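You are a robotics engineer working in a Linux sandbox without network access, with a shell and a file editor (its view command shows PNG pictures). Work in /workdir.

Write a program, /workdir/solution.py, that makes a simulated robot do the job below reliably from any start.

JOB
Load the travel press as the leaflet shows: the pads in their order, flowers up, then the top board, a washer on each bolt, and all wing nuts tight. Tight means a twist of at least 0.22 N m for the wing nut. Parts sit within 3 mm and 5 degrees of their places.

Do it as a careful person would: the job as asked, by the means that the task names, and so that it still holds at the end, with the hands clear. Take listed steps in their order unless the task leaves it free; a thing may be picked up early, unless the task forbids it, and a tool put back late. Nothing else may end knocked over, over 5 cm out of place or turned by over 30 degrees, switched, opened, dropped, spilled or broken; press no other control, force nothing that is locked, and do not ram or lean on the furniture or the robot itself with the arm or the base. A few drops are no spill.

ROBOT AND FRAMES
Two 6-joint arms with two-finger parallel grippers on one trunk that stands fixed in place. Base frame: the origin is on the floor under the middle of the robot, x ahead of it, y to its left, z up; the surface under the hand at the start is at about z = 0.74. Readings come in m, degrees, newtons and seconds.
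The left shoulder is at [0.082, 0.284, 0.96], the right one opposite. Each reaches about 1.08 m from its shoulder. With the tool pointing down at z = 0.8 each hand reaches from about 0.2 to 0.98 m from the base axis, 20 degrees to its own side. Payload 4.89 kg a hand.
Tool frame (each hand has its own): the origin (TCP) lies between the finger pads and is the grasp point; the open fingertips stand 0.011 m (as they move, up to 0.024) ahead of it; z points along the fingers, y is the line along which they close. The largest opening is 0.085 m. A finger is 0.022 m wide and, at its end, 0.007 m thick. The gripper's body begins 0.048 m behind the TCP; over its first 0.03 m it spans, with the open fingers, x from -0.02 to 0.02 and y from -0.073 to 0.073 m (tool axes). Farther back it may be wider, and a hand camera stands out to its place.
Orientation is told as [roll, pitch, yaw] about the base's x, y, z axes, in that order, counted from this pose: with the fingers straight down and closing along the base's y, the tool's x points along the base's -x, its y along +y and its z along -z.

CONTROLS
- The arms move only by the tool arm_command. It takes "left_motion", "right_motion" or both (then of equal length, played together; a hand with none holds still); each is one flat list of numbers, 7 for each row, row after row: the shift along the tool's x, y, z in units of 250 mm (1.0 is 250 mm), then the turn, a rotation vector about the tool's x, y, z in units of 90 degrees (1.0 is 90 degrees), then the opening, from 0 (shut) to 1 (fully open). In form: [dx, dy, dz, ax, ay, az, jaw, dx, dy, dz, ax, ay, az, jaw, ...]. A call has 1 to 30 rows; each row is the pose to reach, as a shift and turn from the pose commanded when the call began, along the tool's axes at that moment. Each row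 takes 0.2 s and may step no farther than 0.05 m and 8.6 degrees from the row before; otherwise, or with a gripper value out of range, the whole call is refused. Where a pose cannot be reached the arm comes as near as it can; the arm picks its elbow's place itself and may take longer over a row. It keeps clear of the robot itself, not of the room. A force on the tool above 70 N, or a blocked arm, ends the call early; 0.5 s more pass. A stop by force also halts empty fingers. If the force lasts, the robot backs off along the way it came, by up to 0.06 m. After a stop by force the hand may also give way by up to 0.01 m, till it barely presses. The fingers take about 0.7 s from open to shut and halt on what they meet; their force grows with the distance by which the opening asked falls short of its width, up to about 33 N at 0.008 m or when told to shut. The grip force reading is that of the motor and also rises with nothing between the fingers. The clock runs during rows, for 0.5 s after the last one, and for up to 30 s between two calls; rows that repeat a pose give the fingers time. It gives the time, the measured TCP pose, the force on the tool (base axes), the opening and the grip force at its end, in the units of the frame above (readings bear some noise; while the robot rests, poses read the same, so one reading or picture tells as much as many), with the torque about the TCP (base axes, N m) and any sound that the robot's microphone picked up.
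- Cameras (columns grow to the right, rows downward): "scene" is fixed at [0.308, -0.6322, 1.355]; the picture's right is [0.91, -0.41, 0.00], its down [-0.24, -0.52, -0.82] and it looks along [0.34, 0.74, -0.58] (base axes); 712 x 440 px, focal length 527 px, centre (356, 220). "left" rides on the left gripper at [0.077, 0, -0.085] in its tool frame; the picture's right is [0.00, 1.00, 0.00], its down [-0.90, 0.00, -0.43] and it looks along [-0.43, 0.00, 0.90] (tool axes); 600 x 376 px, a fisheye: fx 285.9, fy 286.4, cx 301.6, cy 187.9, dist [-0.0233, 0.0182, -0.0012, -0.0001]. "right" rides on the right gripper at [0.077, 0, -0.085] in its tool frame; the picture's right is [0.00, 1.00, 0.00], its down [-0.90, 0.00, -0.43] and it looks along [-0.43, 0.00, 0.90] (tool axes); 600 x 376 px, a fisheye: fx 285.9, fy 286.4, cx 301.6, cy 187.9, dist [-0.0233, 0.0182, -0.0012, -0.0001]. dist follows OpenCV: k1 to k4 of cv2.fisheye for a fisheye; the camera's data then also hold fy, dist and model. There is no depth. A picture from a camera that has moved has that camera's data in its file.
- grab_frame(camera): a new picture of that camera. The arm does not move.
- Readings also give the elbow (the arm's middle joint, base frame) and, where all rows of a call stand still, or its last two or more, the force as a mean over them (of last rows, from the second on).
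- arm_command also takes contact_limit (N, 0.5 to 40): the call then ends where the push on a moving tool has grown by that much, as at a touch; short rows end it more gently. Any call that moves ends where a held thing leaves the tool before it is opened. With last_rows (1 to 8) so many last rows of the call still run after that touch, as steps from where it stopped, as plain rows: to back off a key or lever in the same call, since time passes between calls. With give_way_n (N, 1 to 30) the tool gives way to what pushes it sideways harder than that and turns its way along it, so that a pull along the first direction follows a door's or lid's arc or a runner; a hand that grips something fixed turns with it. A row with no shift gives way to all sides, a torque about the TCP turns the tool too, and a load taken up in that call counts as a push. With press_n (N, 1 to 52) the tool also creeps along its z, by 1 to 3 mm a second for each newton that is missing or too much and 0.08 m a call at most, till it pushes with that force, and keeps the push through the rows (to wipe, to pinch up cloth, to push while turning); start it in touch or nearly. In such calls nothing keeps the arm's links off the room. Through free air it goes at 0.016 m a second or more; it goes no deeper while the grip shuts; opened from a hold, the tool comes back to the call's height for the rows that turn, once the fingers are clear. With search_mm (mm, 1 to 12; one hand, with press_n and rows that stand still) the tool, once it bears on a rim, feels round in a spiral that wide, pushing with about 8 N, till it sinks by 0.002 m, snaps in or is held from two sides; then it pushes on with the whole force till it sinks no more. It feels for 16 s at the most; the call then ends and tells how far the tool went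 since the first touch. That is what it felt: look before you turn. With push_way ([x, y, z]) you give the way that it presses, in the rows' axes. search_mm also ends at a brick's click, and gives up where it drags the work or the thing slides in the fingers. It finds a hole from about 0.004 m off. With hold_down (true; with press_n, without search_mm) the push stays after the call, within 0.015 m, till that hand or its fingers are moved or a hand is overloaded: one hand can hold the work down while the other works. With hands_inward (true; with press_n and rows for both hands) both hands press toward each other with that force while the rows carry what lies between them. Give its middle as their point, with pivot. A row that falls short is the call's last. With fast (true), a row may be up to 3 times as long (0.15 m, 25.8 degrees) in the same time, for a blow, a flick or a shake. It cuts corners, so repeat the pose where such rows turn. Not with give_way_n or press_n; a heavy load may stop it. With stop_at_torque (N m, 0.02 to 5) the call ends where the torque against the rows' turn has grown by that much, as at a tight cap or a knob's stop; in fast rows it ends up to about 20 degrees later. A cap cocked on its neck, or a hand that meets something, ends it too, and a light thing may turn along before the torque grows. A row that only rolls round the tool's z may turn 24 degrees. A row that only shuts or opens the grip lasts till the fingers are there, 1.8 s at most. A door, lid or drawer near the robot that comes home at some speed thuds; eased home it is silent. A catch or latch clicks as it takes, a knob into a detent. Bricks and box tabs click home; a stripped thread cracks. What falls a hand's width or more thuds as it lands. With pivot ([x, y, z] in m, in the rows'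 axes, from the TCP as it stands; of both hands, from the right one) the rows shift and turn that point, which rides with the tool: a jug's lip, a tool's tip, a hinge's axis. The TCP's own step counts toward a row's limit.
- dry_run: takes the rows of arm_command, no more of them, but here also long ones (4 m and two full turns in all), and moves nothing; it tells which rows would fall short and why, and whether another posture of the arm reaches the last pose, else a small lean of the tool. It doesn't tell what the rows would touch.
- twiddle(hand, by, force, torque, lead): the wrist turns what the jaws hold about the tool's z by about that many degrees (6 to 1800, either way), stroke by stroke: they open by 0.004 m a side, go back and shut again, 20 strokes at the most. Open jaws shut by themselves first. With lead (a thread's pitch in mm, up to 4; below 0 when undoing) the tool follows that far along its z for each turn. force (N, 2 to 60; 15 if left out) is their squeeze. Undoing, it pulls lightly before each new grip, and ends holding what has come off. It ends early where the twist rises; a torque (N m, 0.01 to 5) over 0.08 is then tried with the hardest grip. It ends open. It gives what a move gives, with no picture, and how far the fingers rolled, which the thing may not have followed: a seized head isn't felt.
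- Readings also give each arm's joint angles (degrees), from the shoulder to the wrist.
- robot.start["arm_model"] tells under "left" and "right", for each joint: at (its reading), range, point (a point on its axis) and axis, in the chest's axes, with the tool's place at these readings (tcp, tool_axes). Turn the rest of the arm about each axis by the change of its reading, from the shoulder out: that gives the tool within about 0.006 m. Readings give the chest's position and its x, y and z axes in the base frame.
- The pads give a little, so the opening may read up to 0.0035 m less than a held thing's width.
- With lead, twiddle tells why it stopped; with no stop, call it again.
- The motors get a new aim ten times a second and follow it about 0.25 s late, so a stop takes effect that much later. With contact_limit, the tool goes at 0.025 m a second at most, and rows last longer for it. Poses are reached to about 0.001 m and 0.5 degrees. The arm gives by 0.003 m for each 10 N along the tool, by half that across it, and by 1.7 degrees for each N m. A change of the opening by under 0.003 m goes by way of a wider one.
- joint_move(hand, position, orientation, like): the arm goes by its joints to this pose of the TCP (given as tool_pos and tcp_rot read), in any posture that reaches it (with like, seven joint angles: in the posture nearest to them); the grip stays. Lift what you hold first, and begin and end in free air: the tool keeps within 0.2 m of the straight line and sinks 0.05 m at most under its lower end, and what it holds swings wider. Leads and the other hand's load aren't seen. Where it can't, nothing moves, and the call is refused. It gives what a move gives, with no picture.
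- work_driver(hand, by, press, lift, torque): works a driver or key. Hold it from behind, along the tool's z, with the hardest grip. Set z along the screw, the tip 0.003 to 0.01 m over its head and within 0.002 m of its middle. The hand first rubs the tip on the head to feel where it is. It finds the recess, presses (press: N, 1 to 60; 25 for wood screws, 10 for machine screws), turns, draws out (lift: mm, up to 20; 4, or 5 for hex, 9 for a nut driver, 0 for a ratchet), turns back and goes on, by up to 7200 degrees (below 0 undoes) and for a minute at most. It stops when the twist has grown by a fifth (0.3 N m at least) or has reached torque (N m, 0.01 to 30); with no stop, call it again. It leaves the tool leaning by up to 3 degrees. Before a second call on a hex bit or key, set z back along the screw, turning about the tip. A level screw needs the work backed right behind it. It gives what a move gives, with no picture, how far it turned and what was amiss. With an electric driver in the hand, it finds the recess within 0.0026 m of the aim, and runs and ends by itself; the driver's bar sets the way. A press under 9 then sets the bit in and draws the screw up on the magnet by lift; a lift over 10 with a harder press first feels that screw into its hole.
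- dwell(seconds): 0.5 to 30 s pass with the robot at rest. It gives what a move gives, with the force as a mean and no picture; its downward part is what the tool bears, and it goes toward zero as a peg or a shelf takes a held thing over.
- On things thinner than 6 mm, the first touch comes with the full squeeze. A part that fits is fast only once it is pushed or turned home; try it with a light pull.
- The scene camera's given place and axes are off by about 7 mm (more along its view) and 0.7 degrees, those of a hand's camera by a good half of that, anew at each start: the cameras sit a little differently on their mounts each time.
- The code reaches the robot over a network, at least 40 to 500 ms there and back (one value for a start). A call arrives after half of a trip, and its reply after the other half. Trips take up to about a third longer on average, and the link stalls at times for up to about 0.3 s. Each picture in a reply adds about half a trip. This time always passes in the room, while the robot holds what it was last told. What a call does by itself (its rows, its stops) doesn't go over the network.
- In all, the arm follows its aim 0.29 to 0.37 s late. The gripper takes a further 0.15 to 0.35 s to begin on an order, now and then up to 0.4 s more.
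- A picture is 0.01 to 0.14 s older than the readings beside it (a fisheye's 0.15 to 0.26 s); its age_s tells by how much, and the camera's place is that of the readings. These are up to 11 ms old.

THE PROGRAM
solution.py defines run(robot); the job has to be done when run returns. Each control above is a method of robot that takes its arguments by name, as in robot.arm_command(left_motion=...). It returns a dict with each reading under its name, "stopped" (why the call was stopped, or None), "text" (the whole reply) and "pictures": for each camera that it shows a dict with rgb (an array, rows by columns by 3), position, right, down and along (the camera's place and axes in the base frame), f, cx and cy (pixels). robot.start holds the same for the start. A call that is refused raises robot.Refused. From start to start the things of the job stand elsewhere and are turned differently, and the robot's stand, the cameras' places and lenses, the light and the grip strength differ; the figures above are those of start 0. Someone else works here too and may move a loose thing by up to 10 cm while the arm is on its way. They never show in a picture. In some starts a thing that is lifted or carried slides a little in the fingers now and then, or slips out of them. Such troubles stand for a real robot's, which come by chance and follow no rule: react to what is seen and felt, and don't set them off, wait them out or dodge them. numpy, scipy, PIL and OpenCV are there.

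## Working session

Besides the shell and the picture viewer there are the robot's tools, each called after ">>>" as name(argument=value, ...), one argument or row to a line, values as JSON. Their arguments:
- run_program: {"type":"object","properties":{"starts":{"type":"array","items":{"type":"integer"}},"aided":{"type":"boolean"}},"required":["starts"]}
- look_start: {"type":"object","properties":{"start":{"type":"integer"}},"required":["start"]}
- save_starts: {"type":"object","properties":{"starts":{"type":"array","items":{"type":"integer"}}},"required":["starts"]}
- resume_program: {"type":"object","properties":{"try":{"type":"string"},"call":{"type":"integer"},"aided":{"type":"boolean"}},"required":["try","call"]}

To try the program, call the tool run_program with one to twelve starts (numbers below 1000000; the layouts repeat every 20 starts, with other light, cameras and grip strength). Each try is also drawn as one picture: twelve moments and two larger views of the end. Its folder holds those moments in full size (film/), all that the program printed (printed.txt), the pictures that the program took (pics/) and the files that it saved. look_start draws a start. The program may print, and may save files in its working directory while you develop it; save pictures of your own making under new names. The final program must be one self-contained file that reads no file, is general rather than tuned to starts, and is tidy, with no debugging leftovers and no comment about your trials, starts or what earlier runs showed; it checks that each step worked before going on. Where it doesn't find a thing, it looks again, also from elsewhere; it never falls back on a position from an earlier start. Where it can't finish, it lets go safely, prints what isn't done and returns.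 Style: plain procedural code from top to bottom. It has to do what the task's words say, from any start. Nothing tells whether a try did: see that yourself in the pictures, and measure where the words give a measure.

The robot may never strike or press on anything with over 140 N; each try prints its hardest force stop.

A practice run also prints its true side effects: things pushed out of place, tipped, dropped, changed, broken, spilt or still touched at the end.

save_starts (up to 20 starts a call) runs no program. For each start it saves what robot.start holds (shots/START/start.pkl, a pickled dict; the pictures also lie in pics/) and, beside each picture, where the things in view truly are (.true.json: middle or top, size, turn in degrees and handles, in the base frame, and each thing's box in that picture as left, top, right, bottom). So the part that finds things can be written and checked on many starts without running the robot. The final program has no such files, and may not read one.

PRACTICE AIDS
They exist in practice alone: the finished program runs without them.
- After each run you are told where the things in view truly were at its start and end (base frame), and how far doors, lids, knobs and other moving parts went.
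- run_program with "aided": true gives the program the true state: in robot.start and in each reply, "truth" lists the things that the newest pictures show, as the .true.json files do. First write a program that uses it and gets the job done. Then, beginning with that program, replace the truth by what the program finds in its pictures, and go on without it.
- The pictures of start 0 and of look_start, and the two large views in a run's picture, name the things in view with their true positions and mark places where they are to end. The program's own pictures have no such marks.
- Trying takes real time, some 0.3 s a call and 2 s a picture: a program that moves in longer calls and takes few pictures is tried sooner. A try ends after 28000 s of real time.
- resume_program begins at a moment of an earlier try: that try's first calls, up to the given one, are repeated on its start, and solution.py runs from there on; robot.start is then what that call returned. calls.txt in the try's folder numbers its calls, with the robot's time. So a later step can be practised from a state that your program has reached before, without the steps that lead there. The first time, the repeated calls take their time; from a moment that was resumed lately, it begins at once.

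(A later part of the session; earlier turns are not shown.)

```bash
cd /workdir && grep -v travel runs/031_start113/log.txt | sed -n 1,75p | cut -c1-190
```

```text
MODE lie-BCEGSAAB
4 PIC s001_right_look_round.pkl 
8 PIC s002_right_look_round.pkl 
12 PIC s003_right_look_round.pkl 
   = see_nut [0.5647, [[0.7406, -0.213, 0.7474], [-93.3, 74.8, 104.8]]]  13.1s
13 DRY p_lie/allowed right hand would fall short: row 25, 26, 27, 28, 29, 30 (row 25: joint 6 at its end (1 is at the shoulder); short by 0.001 m and 38.0 degrees; another posture of the arm
16 30.3 p_lie/come_down/sink r [736.8,-214.6,769.4] [-0.1,-14.9,18.3] [-0.8,0.9,0.1] T 0.0 o 48.8 0.0  
17 31.7 p_lie/come_down/sink r [736.4,-214.1,768.1] [-0.1,-14.9,18.3] [-0.5,0.0,0.5] T -0.01 o 48.8 0.0 >> TOUCH 
18 33.3 p_lie/jaws r [736.5,-214.0,768.9] [0.0,-15.0,18.3] [-0.4,1.0,2.2] T 0.04 o 34.5 1.4  | wing[741,-214,747]-69,93
19 35.1 p_lie r [737.0,-213.9,788.1] [-0.1,-14.9,18.3] [-0.1,-0.5,0.8] T 0.01 o 34.5 0.1  | wing[741,-215,747]-70,90
PRINT B 0.56 tilt 91 roll -15 shut 0.0345 2.2 1.4 lifted 0.0345 (array([ 0.741, -0.215,  0.747]), -70.0, 90)
20 36.6 p_lie/jaws r [736.9,-213.9,788.1] [-0.1,-14.9,18.3] [-0.4,0.7,0.0] T 0.0 o 55.2 0.2  
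21 37.5 p_lie r [737.3,-213.9,817.6] [-0.1,-15.0,18.3] [0.1,0.7,0.3] T 0.02 o 55.2 0.0  
25 PIC s004_right_look_round.pkl 
29 PIC s005_right_look_round.pkl 
33 PIC s006_right_look_round.pkl 
   = see_nut [0.5315, [[0.742, -0.2145, 0.7471], [-102.5, 74.8, 96.9]]]  6.9s
34 DRY p_lie/allowed right hand would fall short: row 24, 25, 26, 27, 28, 29, 30 (row 24: joint 6 at its end (1 is at the shoulder); short by 0.002 m and 41.0 degrees; another posture of the
37 61.5 p_lie/come_down/sink r [738.4,-215.3,768.7] [-0.2,-14.9,19.7] [0.6,0.1,-0.5] T 0.0 o 49.0 0.1  
38 62.9 p_lie/come_down/sink r [738.1,-215.4,767.8] [-0.1,-15.0,19.7] [-0.8,0.4,0.8] T 0.0 o 49.0 0.4 >> TOUCH 
39 64.5 p_lie/jaws r [738.0,-215.5,768.8] [0.0,-15.0,19.8] [-0.8,0.7,1.5] T 0.0 o 36.4 0.2  | wing[742,-215,747]-70,90
40 66.2 p_lie r [737.8,-215.5,787.6] [-0.1,-15.0,19.7] [-0.3,0.1,-0.8] T 0.03 o 36.4 0.0  | wing[741,-215,747]-69,90
PRINT C 0.53 tilt 93 roll -15 shut 0.0364 1.5 0.2 lifted 0.0364 (array([ 0.741, -0.215,  0.747]), -69.0, 90)
41 67.5 p_lie/jaws r [737.8,-215.5,787.7] [-0.1,-15.0,19.7] [0.1,0.4,0.2] T 0.01 o 55.3 0.1  
42 68.5 p_lie r [738.0,-216.7,817.6] [-0.1,-15.0,19.7] [-0.5,0.0,0.1] T 0.0 o 55.3 0.0  
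43 DRY p_lie/allowed right hand would fall short: row 24, 25, 26, 27 (row 24: joint 6 at its end (1 is at the shoulder); short by 0.002 m and 19.0 degrees; another posture of the arm reaches
46 72.0 p_lie/come_down/centre r [733.8,-217.3,789.4] [0.1,-24.9,19.6] [0.2,0.1,-0.1] T 0.0 o 49.1 0.1  
47 73.9 p_lie/come_down/sink r [734.5,-216.9,770.0] [0.2,-24.9,19.6] [-0.8,0.0,-0.2] T -0.01 o 49.1 0.0  
48 76.0 p_lie/come_down/sink r [734.3,-216.5,765.2] [0.2,-24.9,19.6] [-0.3,-0.6,1.2] T 0.01 o 49.1 1.0 >> TOUCH 
49 77.7 p_lie/jaws r [734.2,-215.9,766.2] [0.2,-25.0,19.6] [-0.5,-0.4,2.3] T -0.02 o 38.5 14.8  | wing[741,-213,747]-71,91
50 79.4 p_lie r [733.6,-216.2,784.4] [0.2,-24.9,19.6] [0.6,-0.1,-0.2] T 0.03 o 38.5 14.6  | wing[741,-213,766]-71,91
PRINT E 0.53 tilt 93 roll -15 shut 0.0385 2.3 14.8 lifted 0.0385 (array([ 0.741, -0.213,  0.766]), -71.0, 91)
51 81.0 p_lie r [734.1,-217.2,767.9] [0.2,-24.9,19.6] [0.5,-0.9,0.2] T 0.0 o 38.5 14.3  | wing[742,-214,749]-71,91
52 82.3 p_lie/jaws r [734.0,-217.2,768.0] [0.2,-24.9,19.6] [0.2,0.0,-0.1] T 0.03 o 55.1 0.0  | wing[741,-214,747]-71,90
53 83.2 p_lie r [734.5,-217.2,796.9] [0.2,-24.9,19.6] [0.3,0.0,1.4] T 0.01 o 55.1 0.1  
54 DRY p_lie/allowed right hand would fall short: row 24, 25, 26, 27 (row 24: joint 6 at its end (1 is at the shoulder); short by 0.002 m and 18.0 degrees; another posture of the arm reaches
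57 87.7 p_lie/come_down/sink r [727.4,-219.8,769.2] [0.2,-39.9,19.5] [0.0,-0.4,0.5] T -0.03 o 49.1 0.0  
58 90.0 p_lie/come_down/sink r [727.4,-219.5,763.2] [0.2,-39.9,19.5] [0.8,0.5,0.7] T 0.03 o 49.1 0.1 >> TOUCH 
59 92.3 p_lie/jaws r [727.0,-219.3,764.6] [0.0,-40.0,19.6] [1.5,-1.6,2.5] T -0.03 o 38.2 14.9  | wing[741,-214,748]-71,90
60 94.1 p_lie r [727.8,-218.9,782.8] [0.0,-40.0,19.6] [-0.2,-0.6,-0.1] T 0.05 o 38.2 15.1  | wing[742,-214,766]-71,90
PRINT G 0.53 tilt 93 roll -15 shut 0.0382 2.5 14.9 lifted 0.0382 (array([ 0.742, -0.214,  0.766]), -71.0, 90)
61 95.6 p_lie r [727.5,-218.9,766.4] [0.0,-40.0,19.6] [1.1,-0.3,-0.3] T 0.01 o 38.2 15.0  | wing[742,-214,749]-71,90
62 96.9 p_lie/jaws r [727.5,-218.9,766.4] [0.0,-40.0,19.6] [0.0,-0.6,0.2] T 0.02 o 55.1 0.0  | wing[736,-213,746]-66,118
63 97.9 p_lie r [727.7,-218.8,796.0] [0.0,-40.0,19.6] [0.1,0.2,-0.2] T -0.01 o 55.1 0.0  
67 PIC s007_right_look_round.pkl 
71 PIC s008_right_look_round.pkl 
75 PIC s009_right_look_round.pkl 
   = see_nut [0.5164, [[0.7365, -0.2132, 0.7457], [-177.2, 63.3, 26.9]]]  6.4s
76 DRY p_lie/allowed right hand would fall short: row 25, 26, 27, 28, 29, 30 (row 25: joint 6 at its end (1 is at the shoulder); short by 0.001 m and 37.0 degrees; another posture of the arm
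79 121.8 p_lie/come_down/sink r [733.9,-214.3,769.3] [0.0,-14.8,24.5] [-0.5,-0.3,0.0] T -0.01 o 49.1 0.1  
80 123.5 p_lie/come_down/sink r [733.7,-214.3,766.5] [0.1,-14.8,24.5] [-0.6,-0.1,1.2] T 0.01 o 49.1 0.3 >> TOUCH 
81 125.0 p_lie/jaws r [733.6,-214.3,767.4] [0.0,-14.9,24.5] [-0.1,-0.3,3.2] T 0.01 o 39.2 19.1  | wing[736,-213,746]-66,116
82 126.4 p_lie/jaws r [733.6,-214.4,767.4] [0.0,-14.9,24.5] [-0.5,0.7,2.3] T -0.05 o 39.2 37.5  
83 128.1 p_lie r [733.4,-214.5,786.8] [0.0,-14.9,24.5] [0.0,0.0,0.0] T 0.0 o 39.2 37.3  | wing[736,-213,766]-66,116
PRINT S 0.52 tilt 117 roll -1 shut 0.0392 2.3 37.5 lifted 0.0392 (array([ 0.736, -0.213,  0.766]), -66.0, 116)
84 129.8 p_lie r [733.6,-214.3,767.3] [0.0,-14.9,24.5] [-0.5,-0.2,1.9] T -0.01 o 39.2 37.2  
85 131.1 p_lie/jaws r [733.6,-214.4,766.3] [0.0,-14.9,24.5] [-0.9,-0.2,-0.5] T -0.01 o 55.0 0.0  
86 132.1 p_lie r [732.2,-214.8,796.4] [0.0,-14.9,24.5] [0.9,0.2,0.0] T 0.01 o 55.0 0.1  
87 DRY p_lie/allowed right hand would fall short: row 24, 25, 26, 27 (row 24: joint 6 at its end (1 is at the shoulder); short by 0.002 m and 24.0 degrees; another posture of the arm reaches
90 137.1 p_lie/come_down/sink r [733.7,-214.8,769.8] [0.0,-15.0,24.5] [-0.2,-0.1,-0.2] T 0.0 o 48.6 0.1  
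91 138.8 p_lie/come_down/sink r [733.7,-214.7,766.6] [0.0,-15.0,24.5] [-0.5,1.0,1.1] T 0.01 o 48.6 0.5 >> TOUCH 
92 140.9 p_lie/jaws r [733.5,-214.0,767.9] [0.2,-15.1,24.5] [0.1,-0.1,2.3] T 0.05 o 39.1 38.3  | wing[736,-213,746]-67,115
93 142.7 p_lie r [733.5,-214.8,786.5] [0.2,-15.1,24.5] [-0.3,-0.7,-0.1] T 0.01 o 39.1 38.4  | wing[736,-214,765]-67,115
PRINT A 0.52 tilt 117 roll -1 shut 0.0391 2.3 38.3 lifted 0.0391 (array([ 0.736, -0.214,  0.765]), -67.0, 115)
94 144.4 p_lie r [733.8,-214.9,767.8] [0.2,-15.1,24.5] [0.8,0.9,1.2] T 0.0 o 39.1 38.6  | wing[736,-214,746]-67,115
95 145.7 p_lie/jaws r [733.9,-214.7,766.8] [0.2,-15.1,24.5] [0.3,-0.3,0.2] T -0.02 o 54.9 0.1  | wing[736,-214,746]-67,118
96 146.6 p_lie r [734.0,-214.7,796.7] [0.1,-15.1,24.5] [-0.5,0.1,0.7] T -0.01 o 54.9 0.0  
97 DRY p_lie/allowed right hand would fall short: row 24, 25, 26, 27 (row 24: joint 6 at its end (1 is at the shoulder); short by 0.002 m and 24.0 degrees; another posture of the arm reaches
100 151.7 p_lie/come_down/sink r [734.2,-214.6,769.2] [0.1,-15.1,24.5] [0.4,-0.1,-0.7] T 0.04 o 48.8 0.0  
101 153.5 p_lie/come_down/sink r [734.2,-214.5,766.5] [0.2,-15.2,24.5] [-0.8,-0.2,0.6] T 0.01 o 48.8 0.3 >> TOUCH 
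102 154.8 p_lie/jaws r [733.9,-214.3,767.6] [0.1,-15.2,24.4] [0.0,0.4,2.3] T 0.01 o 39.0 38.5  | wing[736,-214,746]-67,116
103 156.6 p_lie r [733.7,-214.4,785.7] [0.1,-15.2,24.4] [-0.1,0.2,-1.0] T 0.0 o 39.0 38.7  | wing[735,-214,765]-67,116
PRINT A 0.52 tilt 117 roll -1 shut 0.039 2.3 38.5 lifted 0.039 (array([ 0.735, -0.214,  0.765]), -67.0, 116)
104 158.1 p_lie r [733.8,-214.4,767.4] [0.1,-15.2,24.4] [-1.6,-1.0,3.1] T 0.01 o 39.0 39.2  
105 159.4 p_lie/jaws r [733.3,-214.1,766.3] [0.1,-15.2,24.4] [0.0,-0.2,0.6] T 0.05 o 54.7 0.0  | wing[735,-214,746]-67,118
```

View /workdir/runs/031_start113/pics/031_right.png

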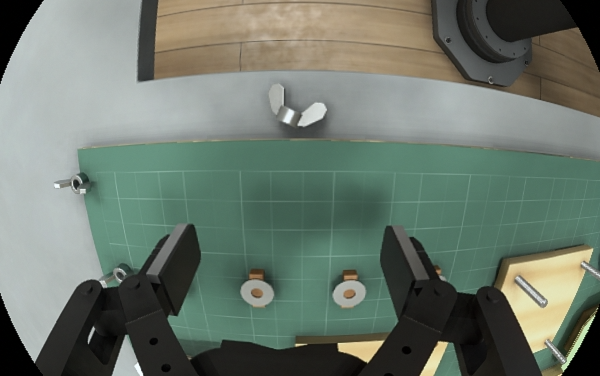

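>>> resume_program(
  try="030_start110",
  call=394,
  aided=true,
)

```text
start 110: the program ran to its end; ended at 927 s after 176 calls; force stops 0; side effects: travel press nut2 is still touched; picture: runs/032_start110/film.png
truly, at the start (base frame, m): green blotting pad middle [0.727, 0.25, 0.775], turned -87.0 degrees; yellow blotting pad middle [0.57, 0.405, 0.775], turned -94.0 degrees; pink blotting pad middle [0.727, 0.405, 0.775], turned -88.0 degrees; blue blotting pad middle [0.57, 0.25, 0.775], turned -92.0 degrees; white blotting pad middle [0.727, -0.265, 0.775], turned -86.0 degrees; travel press top middle [0.72, -0.105, 0.765], turned -90.0 degrees; washer middle [0.598, -0.07, 0.758], turned -90.0 degrees; washer middle [0.598, -0.136, 0.758], turned -90.0 degrees; washer middle [0.598, -0.202, 0.758], turned -90.0 degrees; washer middle [0.598, -0.268, 0.758], turned -90.0 degrees; wing nut middle [0.519, 0.137, 0.759], turned 58.0 degrees; wing nut middle [0.468, -0.071, 0.75], turned -31.0 degrees; wing nut middle [0.613, -0.339, 0.759], turned 27.0 degrees; wing nut middle [0.564, -0.151, 0.759], turned 92.0 degrees; travel press work board middle [0.652, 0.07, 0.756], turned -90.0 degrees; travel press base middle [0.652, 0.07, 0.777], turned -90.0 degrees
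truly, at the end (base frame, m): green blotting pad middle [0.659, 0.079, 0.766], turned -102.0 degrees; yellow blotting pad middle [0.659, 0.077, 0.77], turned -103.0 degrees; pink blotting pad middle [0.659, 0.077, 0.774], turned -102.0 degrees; blue blotting pad middle [0.659, 0.078, 0.778], turned -101.0 degrees; white blotting pad middle [0.658, 0.079, 0.781], turned -100.0 degrees; travel press top middle [0.659, 0.078, 0.799], turned -101.0 degrees; washer middle [0.595, 0.037, 0.794], turned -104.0 degrees; washer middle [0.617, 0.142, 0.794], turned -102.0 degrees; washer middle [0.723, 0.12, 0.794], turned -140.0 degrees; washer middle [0.7, 0.015, 0.794], turned -113.0 degrees; wing nut middle [0.519, 0.137, 0.759], turned 58.0 degrees; wing nut middle [0.468, -0.071, 0.75], turned -31.0 degrees; wing nut middle [0.723, 0.12, 0.814], turned -99.0 degrees; wing nut middle [0.564, -0.149, 0.759], turned 94.0 degrees; travel press base middle [0.659, 0.078, 0.777], turned -102.0 degrees; travel press work board middle [0.652, 0.07, 0.756], turned -90.0 degrees
0 0 0.5,0.5:1.7t0 | (array([0.652, 0.07 , 0.777]), -90.0) [-90, -90, -90, -90, -90]
1.3 0 1.5,0.0:1.5t0 | (array([0.653, 0.07 , 0.777]), -91.0) [-90, -91, -91, -91, -91]
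-1.3 0 -1.2,-0.5:0.1t6 -1.2,-0.6:0.1t6 -1.6,-0.5:0.0t6 -0.9,-0.1:0.1t6 -1.9,-0.2:1.4t0 | (array([0.652, 0.071, 0.777]), -90.0) [-89, -90, -89, -89, -89]
2 0 2.2,-0.4:-0.1t0 2.3,-0.1:-0.1t0 1.2,0.0:-0.1t0 3.0,-0.6:-0.2t0 -0.4,0.3:-0.4t5 3.6,0.2:-0.2t5 -1.0,-0.5:-0.2t5 3.8,0.3:-0.8t4 | (array([0.653, 0.072, 0.777]), -93.0) [-93, -94, -92, -93, -93]
-2 0 -1.2,0.1:-1.9t4 -1.4,0.1:-1.9t4 -3.4,0.5:-1.9t4 -1.2,-0.2:-2.0t4 -3.1,0.4:-1.7t4 0.9,0.5:-0.2t0 -4.2,-0.2:-0.1t0 -0.1,0.1:-0.2t0 | (array([0.653, 0.073, 0.777]), -93.0) [-93, -94, -93, -93, -93]
1.3 1.3 1.2,1.0:0.0t0 1.3,1.1:0.0t0 1.0,1.0:0.0t0 2.1,1.4:-0.2t0 0.6,0.6:-0.1t0 2.5,1.0:0.0t0 0.4,0.4:-0.2t0 3.3,1.1:0.0t0 | (array([0.654, 0.073, 0.777]), -95.0) [-94, -96, -94, -94, -94]
-1.3 -1.3 -0.9,-1.2:-1.6t0 -1.1,-1.2:-1.6t0 -2.0,-1.2:-1.8t0 -0.4,-0.9:-1.6t4 -2.4,-1.5:-1.4t4 0.5,-1.2:-0.5t0 -3.0,-1.5:-0.4t0 1.3,-0.7:-0.4t0 | (array([0.654, 0.075, 0.777]), -95.0) [-94, -95, -93, -94, -93]
0 2 0.0,2.0:-2.1t0 -0.1,1.2:-2.1t0 -1.2,1.6:-2.1t0 1.1,0.7:-2.0t4 -0.8,1.3:-2.0t4 1.3,2.0:-1.9t4 -1.4,1.5:-1.9t4 1.0,2.4:-1.6t3 | (array([0.654, 0.073, 0.777]), -96.0) [-96, -97, -96, -95, -94]
2.6 0 3.0,-0.0:-2.8t3 3.0,-0.0:-2.8t3 2.2,-0.1:-2.8t3 3.5,-0.5:-2.6t3 1.6,0.0:-1.9t3 3.8,-0.3:-2.1t3 0.8,-0.6:-2.0t3 5.4,0.1:-1.9t3 | (array([0.657, 0.075, 0.777]), -98.0) [-98, -99, -98, -97, -96]
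-2.6 0 -2.5,-0.6:-3.1t3 -2.4,-0.4:-3.0t3 -3.6,-0.5:-3.1t3 -2.1,0.7:-2.9t3 -4.5,0.1:-3.2t3 -1.0,0.1:-2.0t3 -4.9,0.2:-2.0t3 -0.2,-0.0:-1.9t3 | (array([0.656, 0.076, 0.777]), -99.0) [-99, -99, -99, -97, -97]
1.6 -1 2.8,-0.3:-3.2t3 2.8,-0.5:-3.2t3 1.7,-1.1:-3.2t3 3.6,-1.3:-3.3t3 0.5,-1.0:-2.1t2 3.5,-0.7:-2.0t2 0.3,-1.3:-2.0t2 5.0,-0.6:-2.0t3 | (array([0.659, 0.079, 0.777]), -101.0) [-100, -102, -101, -99, -99]
-1.6 1 -1.2,0.7:-3.4t3 -0.9,0.5:-2.9t3 -1.6,0.8:-2.1t2 -0.7,0.5:-1.8t2 -2.1,0.9:-1.9t2 -0.6,0.9:-1.6t1 -3.4,1.2:-1.8t2 0.8,1.3:-1.8t2 | (array([0.659, 0.078, 0.777]), -102.0) [-102, -103, -102, -101, -100]
```

```bash
cd /workdir && for f in runs/*/log.txt; do if grep -q "stand_nut.*grasp" $f; then echo "== $f"; grep -E "stand_nut.*(grasp|pick_up r|pick_up l|release)|PRINT" $f | cut -c1-210; fi; done | tail -70
```

```text
PRINT dropped (array([ 0.51 , -0.079,  0.759]), 51.0, 0)
PRINT holding [0.0003 0.     0.0189]
PRINT dropped (array([ 0.487, -0.056,  0.759]), 113.0, 0)
== runs/028_start6/log.txt
PRINT holding [ 0.0001 -0.      0.0188]
PRINT dropped (array([ 0.521, -0.116,  0.759]), -110.0, 0)
PRINT holding [ 0.0005 -0.      0.0193]
PRINT dropped (array([ 0.51 , -0.215,  0.759]), -102.0, 0)
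PRINT holding [0.0002 0.     0.0233]
PRINT dropped (array([ 0.477, -0.225,  0.759]), -69.0, 0)
PRINT holding [-0.0003  0.      0.0238]
PRINT dropped (array([ 0.418, -0.346,  0.759]), -68.0, 0)
102 186.6 p_ndrop/take_nut/stand_nut/put_aside/pick_up/grasp r [418.3,-346.1,775.3] [0.0,0.0,112.1] [0.5,0.6,-0.1] T -0.01 o 15.4 24.0  | wing[418,-346,759]-68,1
103 188.3 p_ndrop/take_nut/stand_nut/put_aside/pick_up r [418.0,-347.1,805.8] [0.0,0.0,112.1] [-0.7,0.1,-0.6] T -0.01 o 15.4 23.7  | wing[418,-347,790]-68,1
106 197.0 p_ndrop/take_nut/stand_nut/put_aside/release r [432.9,-219.4,774.9] [0.0,0.0,112.1] [-0.3,0.5,0.7] T -0.04 o 31.6 0.1  | wing[433,-219,759]-60,0
PRINT holding [0.0001 0.     0.0189]
PRINT dropped (array([ 0.421, -0.352,  0.759]), -44.0, 0)
== runs/030_start102/log.txt
PRINT start_nut (-1, 1) - it does not go over the bolt
538 844.6 start_nut/take_nut/stand_nut/put_aside/pick_up/grasp r [448.7,-57.9,776.1] [0.1,0.3,109.5] [-0.8,0.4,-0.3] T 0.0 o 15.7 36.1  | wing[450,-62,759]-70,0
539 846.1 start_nut/take_nut/stand_nut/put_aside/pick_up r [449.6,-59.0,806.3] [0.1,0.2,109.5] [0.0,-0.7,-0.8] T 0.01 o 15.7 35.7  | wing[451,-63,790]-70,0
542 855.3 start_nut/take_nut/stand_nut/put_aside/release r [431.2,153.9,776.0] [0.2,0.0,109.5] [0.2,-1.2,0.2] T -0.02 o 31.7 0.1  
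PRINT start_nut (1, -1) - it does not go over the bolt
704 1147.5 start_nut/take_nut/stand_nut/put_aside/pick_up/grasp r [371.9,-258.7,767.2] [-0.2,0.2,-4.9] [1.0,-0.7,0.8] T 0.01 o 15.7 36.0  | wing[372,-259,750]175,1
705 1149.1 start_nut/take_nut/stand_nut/put_aside/pick_up r [371.6,-258.9,797.6] [-0.2,0.2,-4.9] [0.1,0.9,-0.3] T 0.01 o 15.7 35.3  | wing[371,-259,780]175,1
708 1160.2 start_nut/take_nut/stand_nut/put_aside/release r [431.0,150.0,776.3] [-0.2,0.2,-4.9] [0.2,0.7,0.2] T 0.01 o 31.0 0.0  | wing[431,150,759]175,0
PRINT tighten_nuts - the fingers lost the nut's wings
== runs/030_start111/log.txt
PRINT lay_top - the part slipped out of the fingers
595 1158.9 start_nut/take_nut/stand_nut/put_aside/pick_up/grasp r [450.9,-372.8,767.7] [0.0,-0.1,99.0] [0.5,0.0,0.3] T 0.03 o 15.6 24.0  
596 1160.6 start_nut/take_nut/stand_nut/put_aside/pick_up r [451.4,-373.0,797.5] [0.0,-0.1,99.0] [0.7,-0.4,-0.4] T 0.03 o 15.6 23.7  | wing[451,-373,780]99,0
600 1175.9 start_nut/take_nut/stand_nut/put_aside/release r [670.9,-118.4,776.6] [0.0,-0.1,99.0] [0.9,-0.5,0.1] T -0.04 o 31.4 0.1  
PRINT start_nut (-1, -1) - it does not go over the bolt
== runs/030_start112/log.txt
415 627.7 start_nut/take_nut/stand_nut/put_aside/pick_up/grasp r [534.5,-329.0,765.8] [0.0,-14.3,86.4] [0.6,0.2,0.0] T 0.04 o 0.1 35.6 >> stopped in row 1 (right hand): the held thing left the tool; the command
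416 628.7 start_nut/take_nut/stand_nut/put_aside/pick_up/grasp r [534.6,-329.3,765.7] [-0.3,-15.0,86.4] [-2.9,0.0,12.1] T 0.02 o 0.1 35.4  
417 630.5 start_nut/take_nut/stand_nut/put_aside/pick_up/grasp/release r [534.7,-329.4,766.2] [-0.2,-15.0,86.4] [0.3,0.2,1.0] T -0.02 o 9.8 0.1  
PRINT start_nut (1, 1) - the fingers missed the part
589 987.5 start_nut/take_nut/stand_nut/put_aside/pick_up/grasp r [568.9,-327.9,765.6] [-0.1,-40.0,66.8] [-2.2,-2.4,5.6] T 0.01 o 14.2 43.7  | wing[577,-310,759]-6,96
590 989.0 start_nut/take_nut/stand_nut/put_aside/pick_up r [568.7,-327.0,793.3] [-0.1,-40.0,66.8] [-0.1,-0.3,-0.4] T 0.01 o 14.2 43.7  | wing[576,-310,787]-5,96
594 1001.7 start_nut/take_nut/stand_nut/put_aside/release r [541.3,-19.9,778.5] [0.2,52.0,0.3] [1.0,0.1,0.0] T 0.0 o 30.0 0.1  | wing[535,-20,759]-162,0
PRINT start_nut (1, -1) - it does not go over the bolt
== runs/030_start113/log.txt
522 913.0 start_nut/take_nut/stand_nut/put_aside/pick_up/grasp r [1007.0,-206.0,768.3] [0.4,40.0,135.8] [-1.0,0.4,0.8] T -0.02 o 38.9 38.3  | wing[1012,-211,750]45,1
523 914.5 start_nut/take_nut/stand_nut/put_aside/pick_up r [1007.4,-206.8,797.7] [0.4,40.0,135.9] [0.0,-0.2,-0.3] T -0.03 o 38.9 39.0  | wing[1012,-212,780]45,1
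527 927.7 start_nut/take_nut/stand_nut/put_aside/release r [548.8,63.4,777.1] [0.6,40.0,135.2] [0.2,0.0,-0.2] T 0.0 o 55.6 0.0  | wing[554,58,759]45,0
PRINT start_nut (1, -1) - the fingers met something on the way down
PRINT start_nut (1, -1) - the fingers met something on the way down
PRINT start_nut (1, -1) - the fingers met something on the way down
PRINT start_nut (1, -1) - the fingers met something on the way down
PRINT start_nut (1, -1) - the fingers met something on the way down
PRINT start_nut (1, -1) - the fingers met something on the way down
PRINT Not done (the fingers met something on the way down): nut 3, nut 4, tightening
== runs/030_start115/log.txt
PRINT lay_top - the fingers missed the part
PRINT start_nut (1, 1) - it does not go over the bolt
PRINT start_nut (-1, -1) - the fingers met something on the way down
805 1282.5 start_nut/take_nut/stand_nut/put_aside/pick_up/grasp r [681.9,-10.3,767.5] [0.1,0.2,-9.5] [0.5,0.2,0.2] T -0.02 o 38.7 22.5  | wing[677,-9,750]80,1
806 1284.0 start_nut/take_nut/stand_nut/put_aside/pick_up r [682.1,-9.2,797.8] [0.1,0.2,-9.5] [0.7,0.9,-0.9] T 0.01 o 38.7 21.5  | wing[677,-8,781]80,1
809 1292.6 start_nut/take_nut/stand_nut/put_aside/release r [527.0,-20.0,776.4] [0.1,0.2,-9.5] [-0.5,-0.7,1.2] T 0.01 o 54.7 0.1  | wing[522,-19,759]80,0
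== runs/030_start118/log.txt
424 634.0 start_nut/take_nut/stand_nut/put_aside/pick_up/grasp l [398.4,6.7,778.5] [0.0,-24.7,-44.6] [-0.2,0.0,-0.3] T 0.04 o 15.6 19.5  | wing[399,6,759]136,0
425 635.6 start_nut/take_nut/stand_nut/put_aside/pick_up l [398.0,5.9,808.4] [0.0,-24.7,-44.6] [-0.7,0.1,0.3] T 0.0 o 15.6 19.7  | wing[399,5,789]136,0
428 645.0 start_nut/take_nut/stand_nut/put_aside/release l [540.3,-167.1,778.4] [0.0,-24.7,-44.6] [-0.1,-0.6,0.0] T -0.03 o 31.6 0.0  
561 937.4 start_nut/take_nut/stand_nut/put_aside/pick_up/grasp r [312.9,-343.7,768.4] [0.2,24.5,-13.4] [0.3,-0.1,-0.1] T 0.02 o 38.7 19.6  | wing[309,-343,750]76,1
562 939.0 start_nut/take_nut/stand_nut/put_aside/pick_up r [312.8,-343.6,798.0] [0.2,24.5,-13.4] [0.2,-0.9,-0.1] T 0.02 o 38.7 19.9  | wing[309,-343,780]76,1
565 949.1 start_nut/take_nut/stand_nut/put_aside/release r [545.9,-169.2,777.5] [-0.1,23.9,0.4] [0.1,0.0,-0.6] T -0.03 o 55.1 0.1  | wing[542,-169,759]90,0
641 1115.6 start_nut/take_nut/stand_nut/put_aside/pick_up/grasp r [501.1,-467.7,768.2] [-0.3,0.1,99.8] [-0.1,-0.6,0.7] T 0.0 o 15.6 19.7  | wing[500,-463,752]-83,19
642 1117.2 start_nut/take_nut/stand_nut/put_aside/pick_up r [501.7,-466.9,797.2] [-0.3,0.1,99.8] [0.7,-0.1,0.2] T 0.01 o 15.6 20.2  | wing[501,-463,781]-83,19
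645 1126.9 start_nut/take_nut/stand_nut/put_aside/release r [543.2,-173.7,777.2] [-0.3,0.1,99.8] [-1.0,0.5,0.1] T 0.0 o 31.8 0.0  | wing[542,-166,759]-83,0
```

```bash
cd /workdir && cat pecks.py && python pecks.py 030 -v | cut -c1-220
```

```text
import sys,re,glob,numpy as np
rows=[]
for d in sorted(sum((glob.glob(f'runs/{a}*') for a in sys.argv[1:]),[])):
    last={};c=None;held=None
    for l in open(d+'/log.txt'):
        if l.startswith('STEP'): c=eval(l[l.index('('):l.index('call')])[0] if 'start_nut' in l else None
        if l.startswith('CORNER'): c=eval(l[7:])
        before=dict(last)
        m=re.match(r'(\d+) ([\d.]+) (\S+) ([lr]) (\[.*?\]) (\[.*?\]) (\[.*?\]) T (\S+) o (\S+)',l)
        for n,p,y,t in re.findall(r'([a-z]+)(\[[-\d,]+\])(-?\d+),(\d+)',l):
            last[n]=(np.array(eval(p)),int(y),int(t))
            if n=='wing' and m and np.hypot(*(np.array(eval(m[5]))-eval(p))[:2])<9 and eval(p)[2]>811: held=last[n]
        if '= feel_bolt' in l: aim=np.array(eval(re.search(r'\[.*\]',l)[0]))*1000; k=0
        if l.startswith('in hand'): slid=float(re.search(r'\[\s*(\S+)',l)[1])*1000
        if c and m and m[3].endswith('seat/sink') and 'base' in before:
            P=np.array(eval(m[5])); b,y,_=before['base']; a=np.radians(y+90); R=np.array([[np.cos(a),-np.sin(a)],[np.sin(a),np.cos(a)]])
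            bolt=b[:2]+R@np.array(c)*54; t=np.radians(eval(m[6])[2]); T=np.array([[-np.cos(t),-np.sin(t)],[-np.sin(t),np.cos(t)]])
            dp=max(abs(last[n][1]-before[n][1]) for n in ('green','yello','pink','blue','white'))
            rows.append((round(aim[2]-P[2],1),held[2],f"{d[5:8]}_{d[14:]} {m[1]} k{k} f{m[7]} miss",(T@(P-aim)[:2]).round(1),'true',(T@(P[:2]-bolt)).round(1),f'slid {slid:.1f} dp {dp}')); k+=1
for r in sorted(rows,key=lambda r:r[0]):
    if r[0]<1.3 or '-v' in sys.argv: print(*r)
ok=np.array([r[3] for r in rows if r[0]>=1.3]); print(len(ok),'good; miss rms',np.sqrt((ok**2).mean(0)),'max',abs(ok).max(0),'tilts',[r[1] for r in rows if r[0]>=1.1 and r[1]],'dp',[r[-1][-1] for r in rows if r[0]>=1.3 and r[-1][-1]>'1'])
-0.9 5 030_103 440 k4 f[-0.4,-0.3,0.9] miss [-0.8  0.1] true [0.2 1. ] slid -0.2 dp 0
-0.9 4 030_115 457 k4 f[3.2,1.9,-0.5] miss [-1.4  0. ] true [-1.5  0.9] slid 0.3 dp 1
-0.8 4 030_102 479 k4 f[-0.4,-0.2,0.8] miss [-1.8  0.4] true [-2.2  1. ] slid 0.3 dp 0
-0.8 6 030_110 483 k4 f[0.0,-0.8,1.0] miss [-1.5 -0.2] true [-0.7  0.4] slid -0.0 dp 0
-0.8 3 030_111 636 k3 f[-0.8,-0.5,0.3] miss [ 0.9 -1.4] true [ 2.2 -1.9] slid 0.4 dp 0
-0.8 4 030_112 628 k4 f[-0.4,0.7,0.5] miss [-2.5 -0. ] true [-2.  -1.8] slid 0.0 dp 0
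-0.6 5 030_103 438 k3 f[0.6,0.3,0.4] miss [ 0.6 -1.4] true [ 1.5 -0.6] slid -0.2 dp 0
-0.5 6 030_102 477 k3 f[0.0,0.8,0.6] miss [ 0.9 -1.3] true [ 1.5 -2.5] slid 0.3 dp 0
-0.5 2 030_106 657 k0 f[-0.4,0.0,0.9] miss [-0.4 -0. ] true [0.3 0.4] slid 0.2 dp 0
-0.4 6 030_102 473 k1 f[0.1,-0.5,0.2] miss [0.3 0.8] true [0.9 0.6] slid 0.3 dp 1
-0.4 6 030_115 451 k1 f[-0.4,0.1,0.6] miss [ 0.7 -0.2] true [ 1.6 -0.3] slid 0.3 dp 1
-0.3 4 030_103 569 k3 f[-0.6,-0.7,0.2] miss [ 0.7 -0.4] true [ 1.7 -1.3] slid -0.9 dp 2
-0.3 6 030_112 620 k0 f[-0.4,0.4,0.5] miss [ 1.1 -0. ] true [1.8 0.1] slid 0.0 dp 0
-0.2 6 030_102 475 k2 f[-0.2,0.0,-0.1] miss [0.5 0.8] true [ 1.1 -0.4] slid 0.3 dp 0
-0.2 5 030_103 434 k1 f[-0.3,0.7,0.3] miss [ 0.4 -0.5] true [1.4 0.4] slid -0.2 dp 0
-0.1 5 030_103 567 k2 f[-0.1,0.7,0.6] miss [0.4 1.3] true [1.5 1.4] slid -0.9 dp 1
-0.1 3 030_111 634 k2 f[-0.7,0.3,0.0] miss [-0.  1.] true [1.2 0.5] slid 0.4 dp 1
0.0 4 030_102 641 k3 f[-0.3,-0.4,0.6] miss [ 0.4 -1. ] true [ 0.6 -1.3] slid 0.1 dp 0
0.0 6 030_110 481 k3 f[0.2,-0.9,-0.1] miss [ 0.6 -0.4] true [1.4 0.1] slid -0.0 dp 1
0.0 4 030_112 626 k3 f[0.9,-0.6,0.0] miss [ 1.2 -1. ] true [ 1.7 -2.9] slid 0.0 dp 3
0.1 5 030_102 643 k4 f[0.5,0.2,0.4] miss [-0.9  0.8] true [-0.7  0.5] slid 0.1 dp 0
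0.1 5 030_103 436 k2 f[0.6,0.1,0.1] miss [0.6 1. ] true [1.6 1.8] slid -0.2 dp 1
0.2 5 030_102 415 k0 f[0.6,-0.4,0.6] miss [0.8 0.4] true [2.2 0.2] slid 0.3 dp 1
0.2 1 030_111 638 k4 f[0.0,0.2,-0.1] miss [-1.5  0.9] true [-0.3  0.3] slid 0.4 dp 0
0.2 4 030_114 487 k0 f[-0.3,-0.4,1.2] miss [-0.3 -0.4] true [-0.  -1.6] slid 0.3 dp 1
0.3 5 030_103 432 k0 f[0.4,0.7,1.2] miss [ 0.3 -0.6] true [ 1.1 -0.7] slid -0.2 dp 1
0.3 4 030_111 707 k0 f[-0.5,-0.6,0.7] miss [-1.4 -0.4] true [-1.7  0.2] slid 0.3 dp 1
0.4 4 030_102 471 k0 f[-2.3,-0.7,0.1] miss [0.4 0. ] true [ 1.  -0.2] slid 0.3 dp 1
0.4 4 030_115 449 k0 f[-0.5,1.3,-0.1] miss [-0.2 -0.5] true [ 0.7 -0.6] slid 0.3 dp 0
0.5 4 030_110 477 k1 f[0.7,-0.5,0.6] miss [-0.3  0. ] true [0.5 0.6] slid -0.0 dp 0
0.5 4 030_110 479 k2 f[-0.7,0.5,-0.7] miss [-0.1  0.5] true [0.7 1.1] slid -0.0 dp 0
0.6 4 030_106 595 k0 f[-0.2,-0.3,0.6] miss [0.1 0.3] true [1.3 0.6] slid 0.0 dp 1
0.6 1 030_111 632 k1 f[-0.5,0.5,0.1] miss [-0.7  0.4] true [-0.6 -0.8] slid 0.4 dp 1
0.7 4 030_102 639 k2 f[0.0,0.8,0.4] miss [-0.8  0.5] true [-0.6  0.2] slid 0.1 dp 0
0.7 4 030_110 475 k0 f[0.2,0.6,0.4] miss [ 0.1 -0. ] true [0.9 0.6] slid -0.0 dp 1
0.7 1 030_115 455 k3 f[-1.3,0.3,0.5] miss [ 0.5 -0.7] true [-0.5 -1.7] slid 0.3 dp 2
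0.7 4 030_115 525 k0 f[-0.1,0.2,-0.6] miss [ 0.2 -0.9] true [-0.6 -1.5] slid -0.3 dp 1
0.8 4 030_102 635 k0 f[0.1,0.4,0.4] miss [-0.3 -0. ] true [-1.9  0.9] slid 0.1 dp 1
0.8 3 030_102 637 k1 f[0.0,0.4,-0.5] miss [-0.2  0. ] true [ 0.  -0.3] slid 0.1 dp 0
0.8 3 030_103 563 k0 f[0.4,-0.3,0.1] miss [ 0.1 -0.3] true [ 1.2 -0.2] slid -0.9 dp 1
0.8 0 030_111 491 k1 f[-1.4,0.3,-1.7] miss [-0.7  0.2] true [-0.7 -1.5] slid -0.4 dp 2
0.8 0 030_112 624 k2 f[0.3,0.4,0.1] miss [-0.2  0. ] true [ 0.3 -1.8] slid 0.0 dp 2
0.9 3 030_103 565 k1 f[0.2,0.4,0.3] miss [ 0.1 -0.8] true [ 1.2 -0.7] slid -0.9 dp 0
0.9 0 030_111 630 k0 f[0.1,0.2,-0.3] miss [0.3 1.1] true [-0.4  1.1] slid 0.4 dp 1
0.9 0 030_112 622 k1 f[0.1,1.8,-3.7] miss [-0.5  1. ] true [0.3 1.1] slid 0.0 dp 0
1.0 0 030_106 421 k0 f[1.4,2.2,0.2] miss [ 0.  -1.4] true [ 0.  -1.8] slid 0.0 dp 2
1.0 0 030_106 537 k0 f[-0.3,1.3,-2.1] miss [-1.1  0.3] true [0.4 0.3] slid 0.3 dp 1
1.0 0 030_111 489 k0 f[-2.1,0.0,-2.9] miss [-0.3  1. ] true [-0.9  2.3] slid -0.4 dp 2
1.0 0 030_115 453 k2 f[-0.1,-0.2,-1.0] miss [0.1 1.2] true [1.  2.1] slid 0.3 dp 2
1.1 0 030_103 571 k4 f[0.4,0.3,0.4] miss [-1.   0.2] true [0.2 0.2] slid -0.9 dp 1
1.2 0 030_106 659 k1 f[0.6,-0.3,1.1] miss [-0.4 -0.2] true [0.3 0.3] slid 0.2 dp 0
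1.3 0 030_102 417 k1 f[0.2,-0.3,0.1] miss [-0.5 -0.4] true [ 0.8 -0.6] slid 0.3 dp 0
1.3 0 030_102 741 k0 f[1.6,-0.6,0.9] miss [0.2 0.8] true [-0.3  0.4] slid 0.0 dp 2
1.3 0 030_108 592 k0 f[-0.1,1.0,0.3] miss [ 0.1 -0.8] true [-1.5 -1.4] slid -0.1 dp 0
1.3 0 030_111 548 k0 f[1.1,0.5,0.4] miss [0.  0.2] true [-0.1  0.2] slid -0.1 dp 0
1.3 0 030_111 709 k1 f[1.5,0.1,-2.7] miss [-1.1 -0.3] true [-1.4  0.4] slid 0.3 dp 1
1.4 0 030_102 801 k0 f[-2.5,-0.5,0.6] miss [0.1 0.5] true [0.5 0.7] slid 0.6 dp 1
1.4 0 030_106 539 k1 f[0.0,1.2,1.0] miss [-0.5  0. ] true [1.  0.1] slid 0.3 dp 0
1.4 0 030_107 413 k0 f[1.3,-0.7,1.0] miss [-0.1 -0.4] true [-0.6 -0.3] slid -0.3 dp 1
1.4 0 030_107 575 k0 f[0.2,1.4,0.6] miss [-0.2 -0.3] true [-0.8 -0.2] slid 0.0 dp 0
1.4 0 030_111 493 k2 f[-0.8,-0.1,0.6] miss [0.2 0.8] true [0.7 0.5] slid -0.4 dp 1
1.4 0 030_113 472 k0 f[-0.5,0.0,1.2] miss [-0.6  0.5] true [-1.7  2.3] slid 0.9 dp 2
1.4 0 030_114 489 k1 f[-2.7,1.9,-0.7] miss [-1.2 -0.7] true [-1.   0.1] slid 0.3 dp 1
1.4 0 030_114 596 k0 f[0.4,0.4,0.2] miss [-0.6 -0.2] true [-1.9 -1.1] slid -0.3 dp 0
1.5 0 030_103 696 k0 f[-0.7,-0.6,0.2] miss [ 0.6 -0.1] true [ 0.3 -0.3] slid -0.3 dp 1
1.5 0 030_106 423 k1 f[0.0,0.9,1.3] miss [ 0.3 -0.1] true [0.5 0.4] slid 0.0 dp 0
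1.5 0 030_107 520 k0 f[0.2,0.0,1.5] miss [-0.1  0.8] true [0.4 1.6] slid -0.3 dp 1
1.5 0 030_108 537 k0 f[0.6,-1.4,-1.0] miss [ 1.  -0.2] true [1.6 0. ] slid 0.0 dp 1
1.5 0 030_110 661 k0 f[-0.4,-0.5,-0.4] miss [0.2 0.4] true [-1.9 -0.5] slid 0.1 dp 0
1.5 0 030_111 430 k0 f[0.3,0.0,-1.1] miss [-0.4 -0. ] true [-0.5  0.4] slid 0.6 dp 1
1.5 0 030_112 753 k0 f[-0.2,-0.8,-0.2] miss [-0.7 -1. ] true [ 0.3 -1.3] slid 0.0 dp 0
1.5 0 030_115 527 k1 f[0.1,1.2,0.6] miss [ 1.  -0.2] true [ 0.2 -0.8] slid -0.3 dp 2
1.5 0 030_115 588 k0 f[0.4,-0.1,-0.4] miss [-0.2 -0. ] true [ 0.4 -0. ] slid -0.3 dp 1
1.5 0 030_115 646 k0 f[0.5,-0.3,-0.5] miss [-0.1  0.2] true [-0.1  1.9] slid 0.3 dp 0
1.6 0 030_102 575 k0 f[-1.0,-0.6,0.3] miss [-0.4  1. ] true [-0.6  1.5] slid -0.4 dp 1
1.6 0 030_103 508 k0 f[-0.1,0.1,0.1] miss [ 0.6 -0.4] true [0.9 1.6] slid -0.3 dp 1
1.6 0 030_103 639 k0 f[-0.7,-0.1,-0.4] miss [ 0.4 -0.8] true [ 0.9 -0.6] slid -0.3 dp 1
1.6 0 030_106 597 k1 f[0.1,-0.7,0.7] miss [-0.2  0.5] true [1.1 0.8] slid 0.0 dp 0
1.6 0 030_107 466 k0 f[0.5,0.3,0.3] miss [-0.1 -0.7] true [-0.2 -0.8] slid -0.6 dp 0
1.6 0 030_108 424 k0 f[0.1,0.7,0.3] miss [-0.1 -0.1] true [ 0.1 -0.1] slid 0.3 dp 0
1.6 0 030_112 484 k0 f[0.8,-0.9,0.2] miss [0.1 0. ] true [0.1 0. ] slid 0.3 dp 0
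1.6 0 030_112 542 k0 f[-0.1,0.3,0.0] miss [-0.  -0.8] true [ 1.3 -0.5] slid 0.7 dp 1
1.6 0 030_112 697 k0 f[-0.4,-0.4,1.0] miss [-0.2 -0.1] true [ 0.7 -3.1] slid 0.0 dp 2
1.6 0 030_113 419 k0 f[-0.3,0.2,0.6] miss [-0.4 -0.4] true [ 0.8 -0.1] slid 0.6 dp 0
1.6 0 030_114 433 k0 f[1.2,0.3,0.4] miss [-1.1 -0.3] true [-0.8 -0.6] slid -0.3 dp 1
1.7 0 030_110 551 k0 f[-0.7,0.0,0.7] miss [-0.3  0.3] true [-0.7 -0.3] slid -0.3 dp 0
1.7 0 030_114 543 k0 f[0.7,0.0,1.3] miss [-0.6 -0.3] true [ 0.8 -0.7] slid -0.3 dp 0
1.8 0 030_103 751 k0 f[0.0,-1.6,-0.6] miss [ 0.6 -0.4] true [-0.4 -0.4] slid -0.6 dp 0
1.8 0 030_108 481 k0 f[0.0,0.4,1.0] miss [-0.  0.] true [-0.1 -0.1] slid 0.0 dp 0
1.8 0 030_110 422 k0 f[-0.1,0.1,0.1] miss [-0.2 -0.3] true [ 0.1 -0.2] slid 0.3 dp 1
1.8 0 030_110 605 k0 f[0.3,-0.5,-0.5] miss [-0.3  0.2] true [0.4 0.3] slid -0.1 dp 0
1.8 0 030_118 593 k0 f[0.6,-0.1,-0.3] miss [-0.1 -0.3] true [0.3 0. ] slid 0.1 dp 0
1.8 0 030_118 673 k0 f[-0.3,0.8,0.5] miss [-0.3  0.3] true [-0.8  0.4] slid -0.2 dp 1
1.9 0 030_118 457 k0 f[0.5,-0.7,0.3] miss [-0.7 -0.5] true [-0.8 -0.8] slid -0.3 dp 1
2.0 0 030_118 514 k0 f[-0.1,1.1,2.0] miss [-0.2  0. ] true [ 0.7 -0.7] slid -0.6 dp 0
2.2 0 030_115 836 k0 f[-1.5,-0.9,-0.3] miss [-0.  -0.4] true [-0.5 -1.4] slid -0.3 dp 1
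45 good; miss rms [0.49328829 0.46998818] max [1.2 1. ] tilts [] dp ['2', '2', '2', '2']
```

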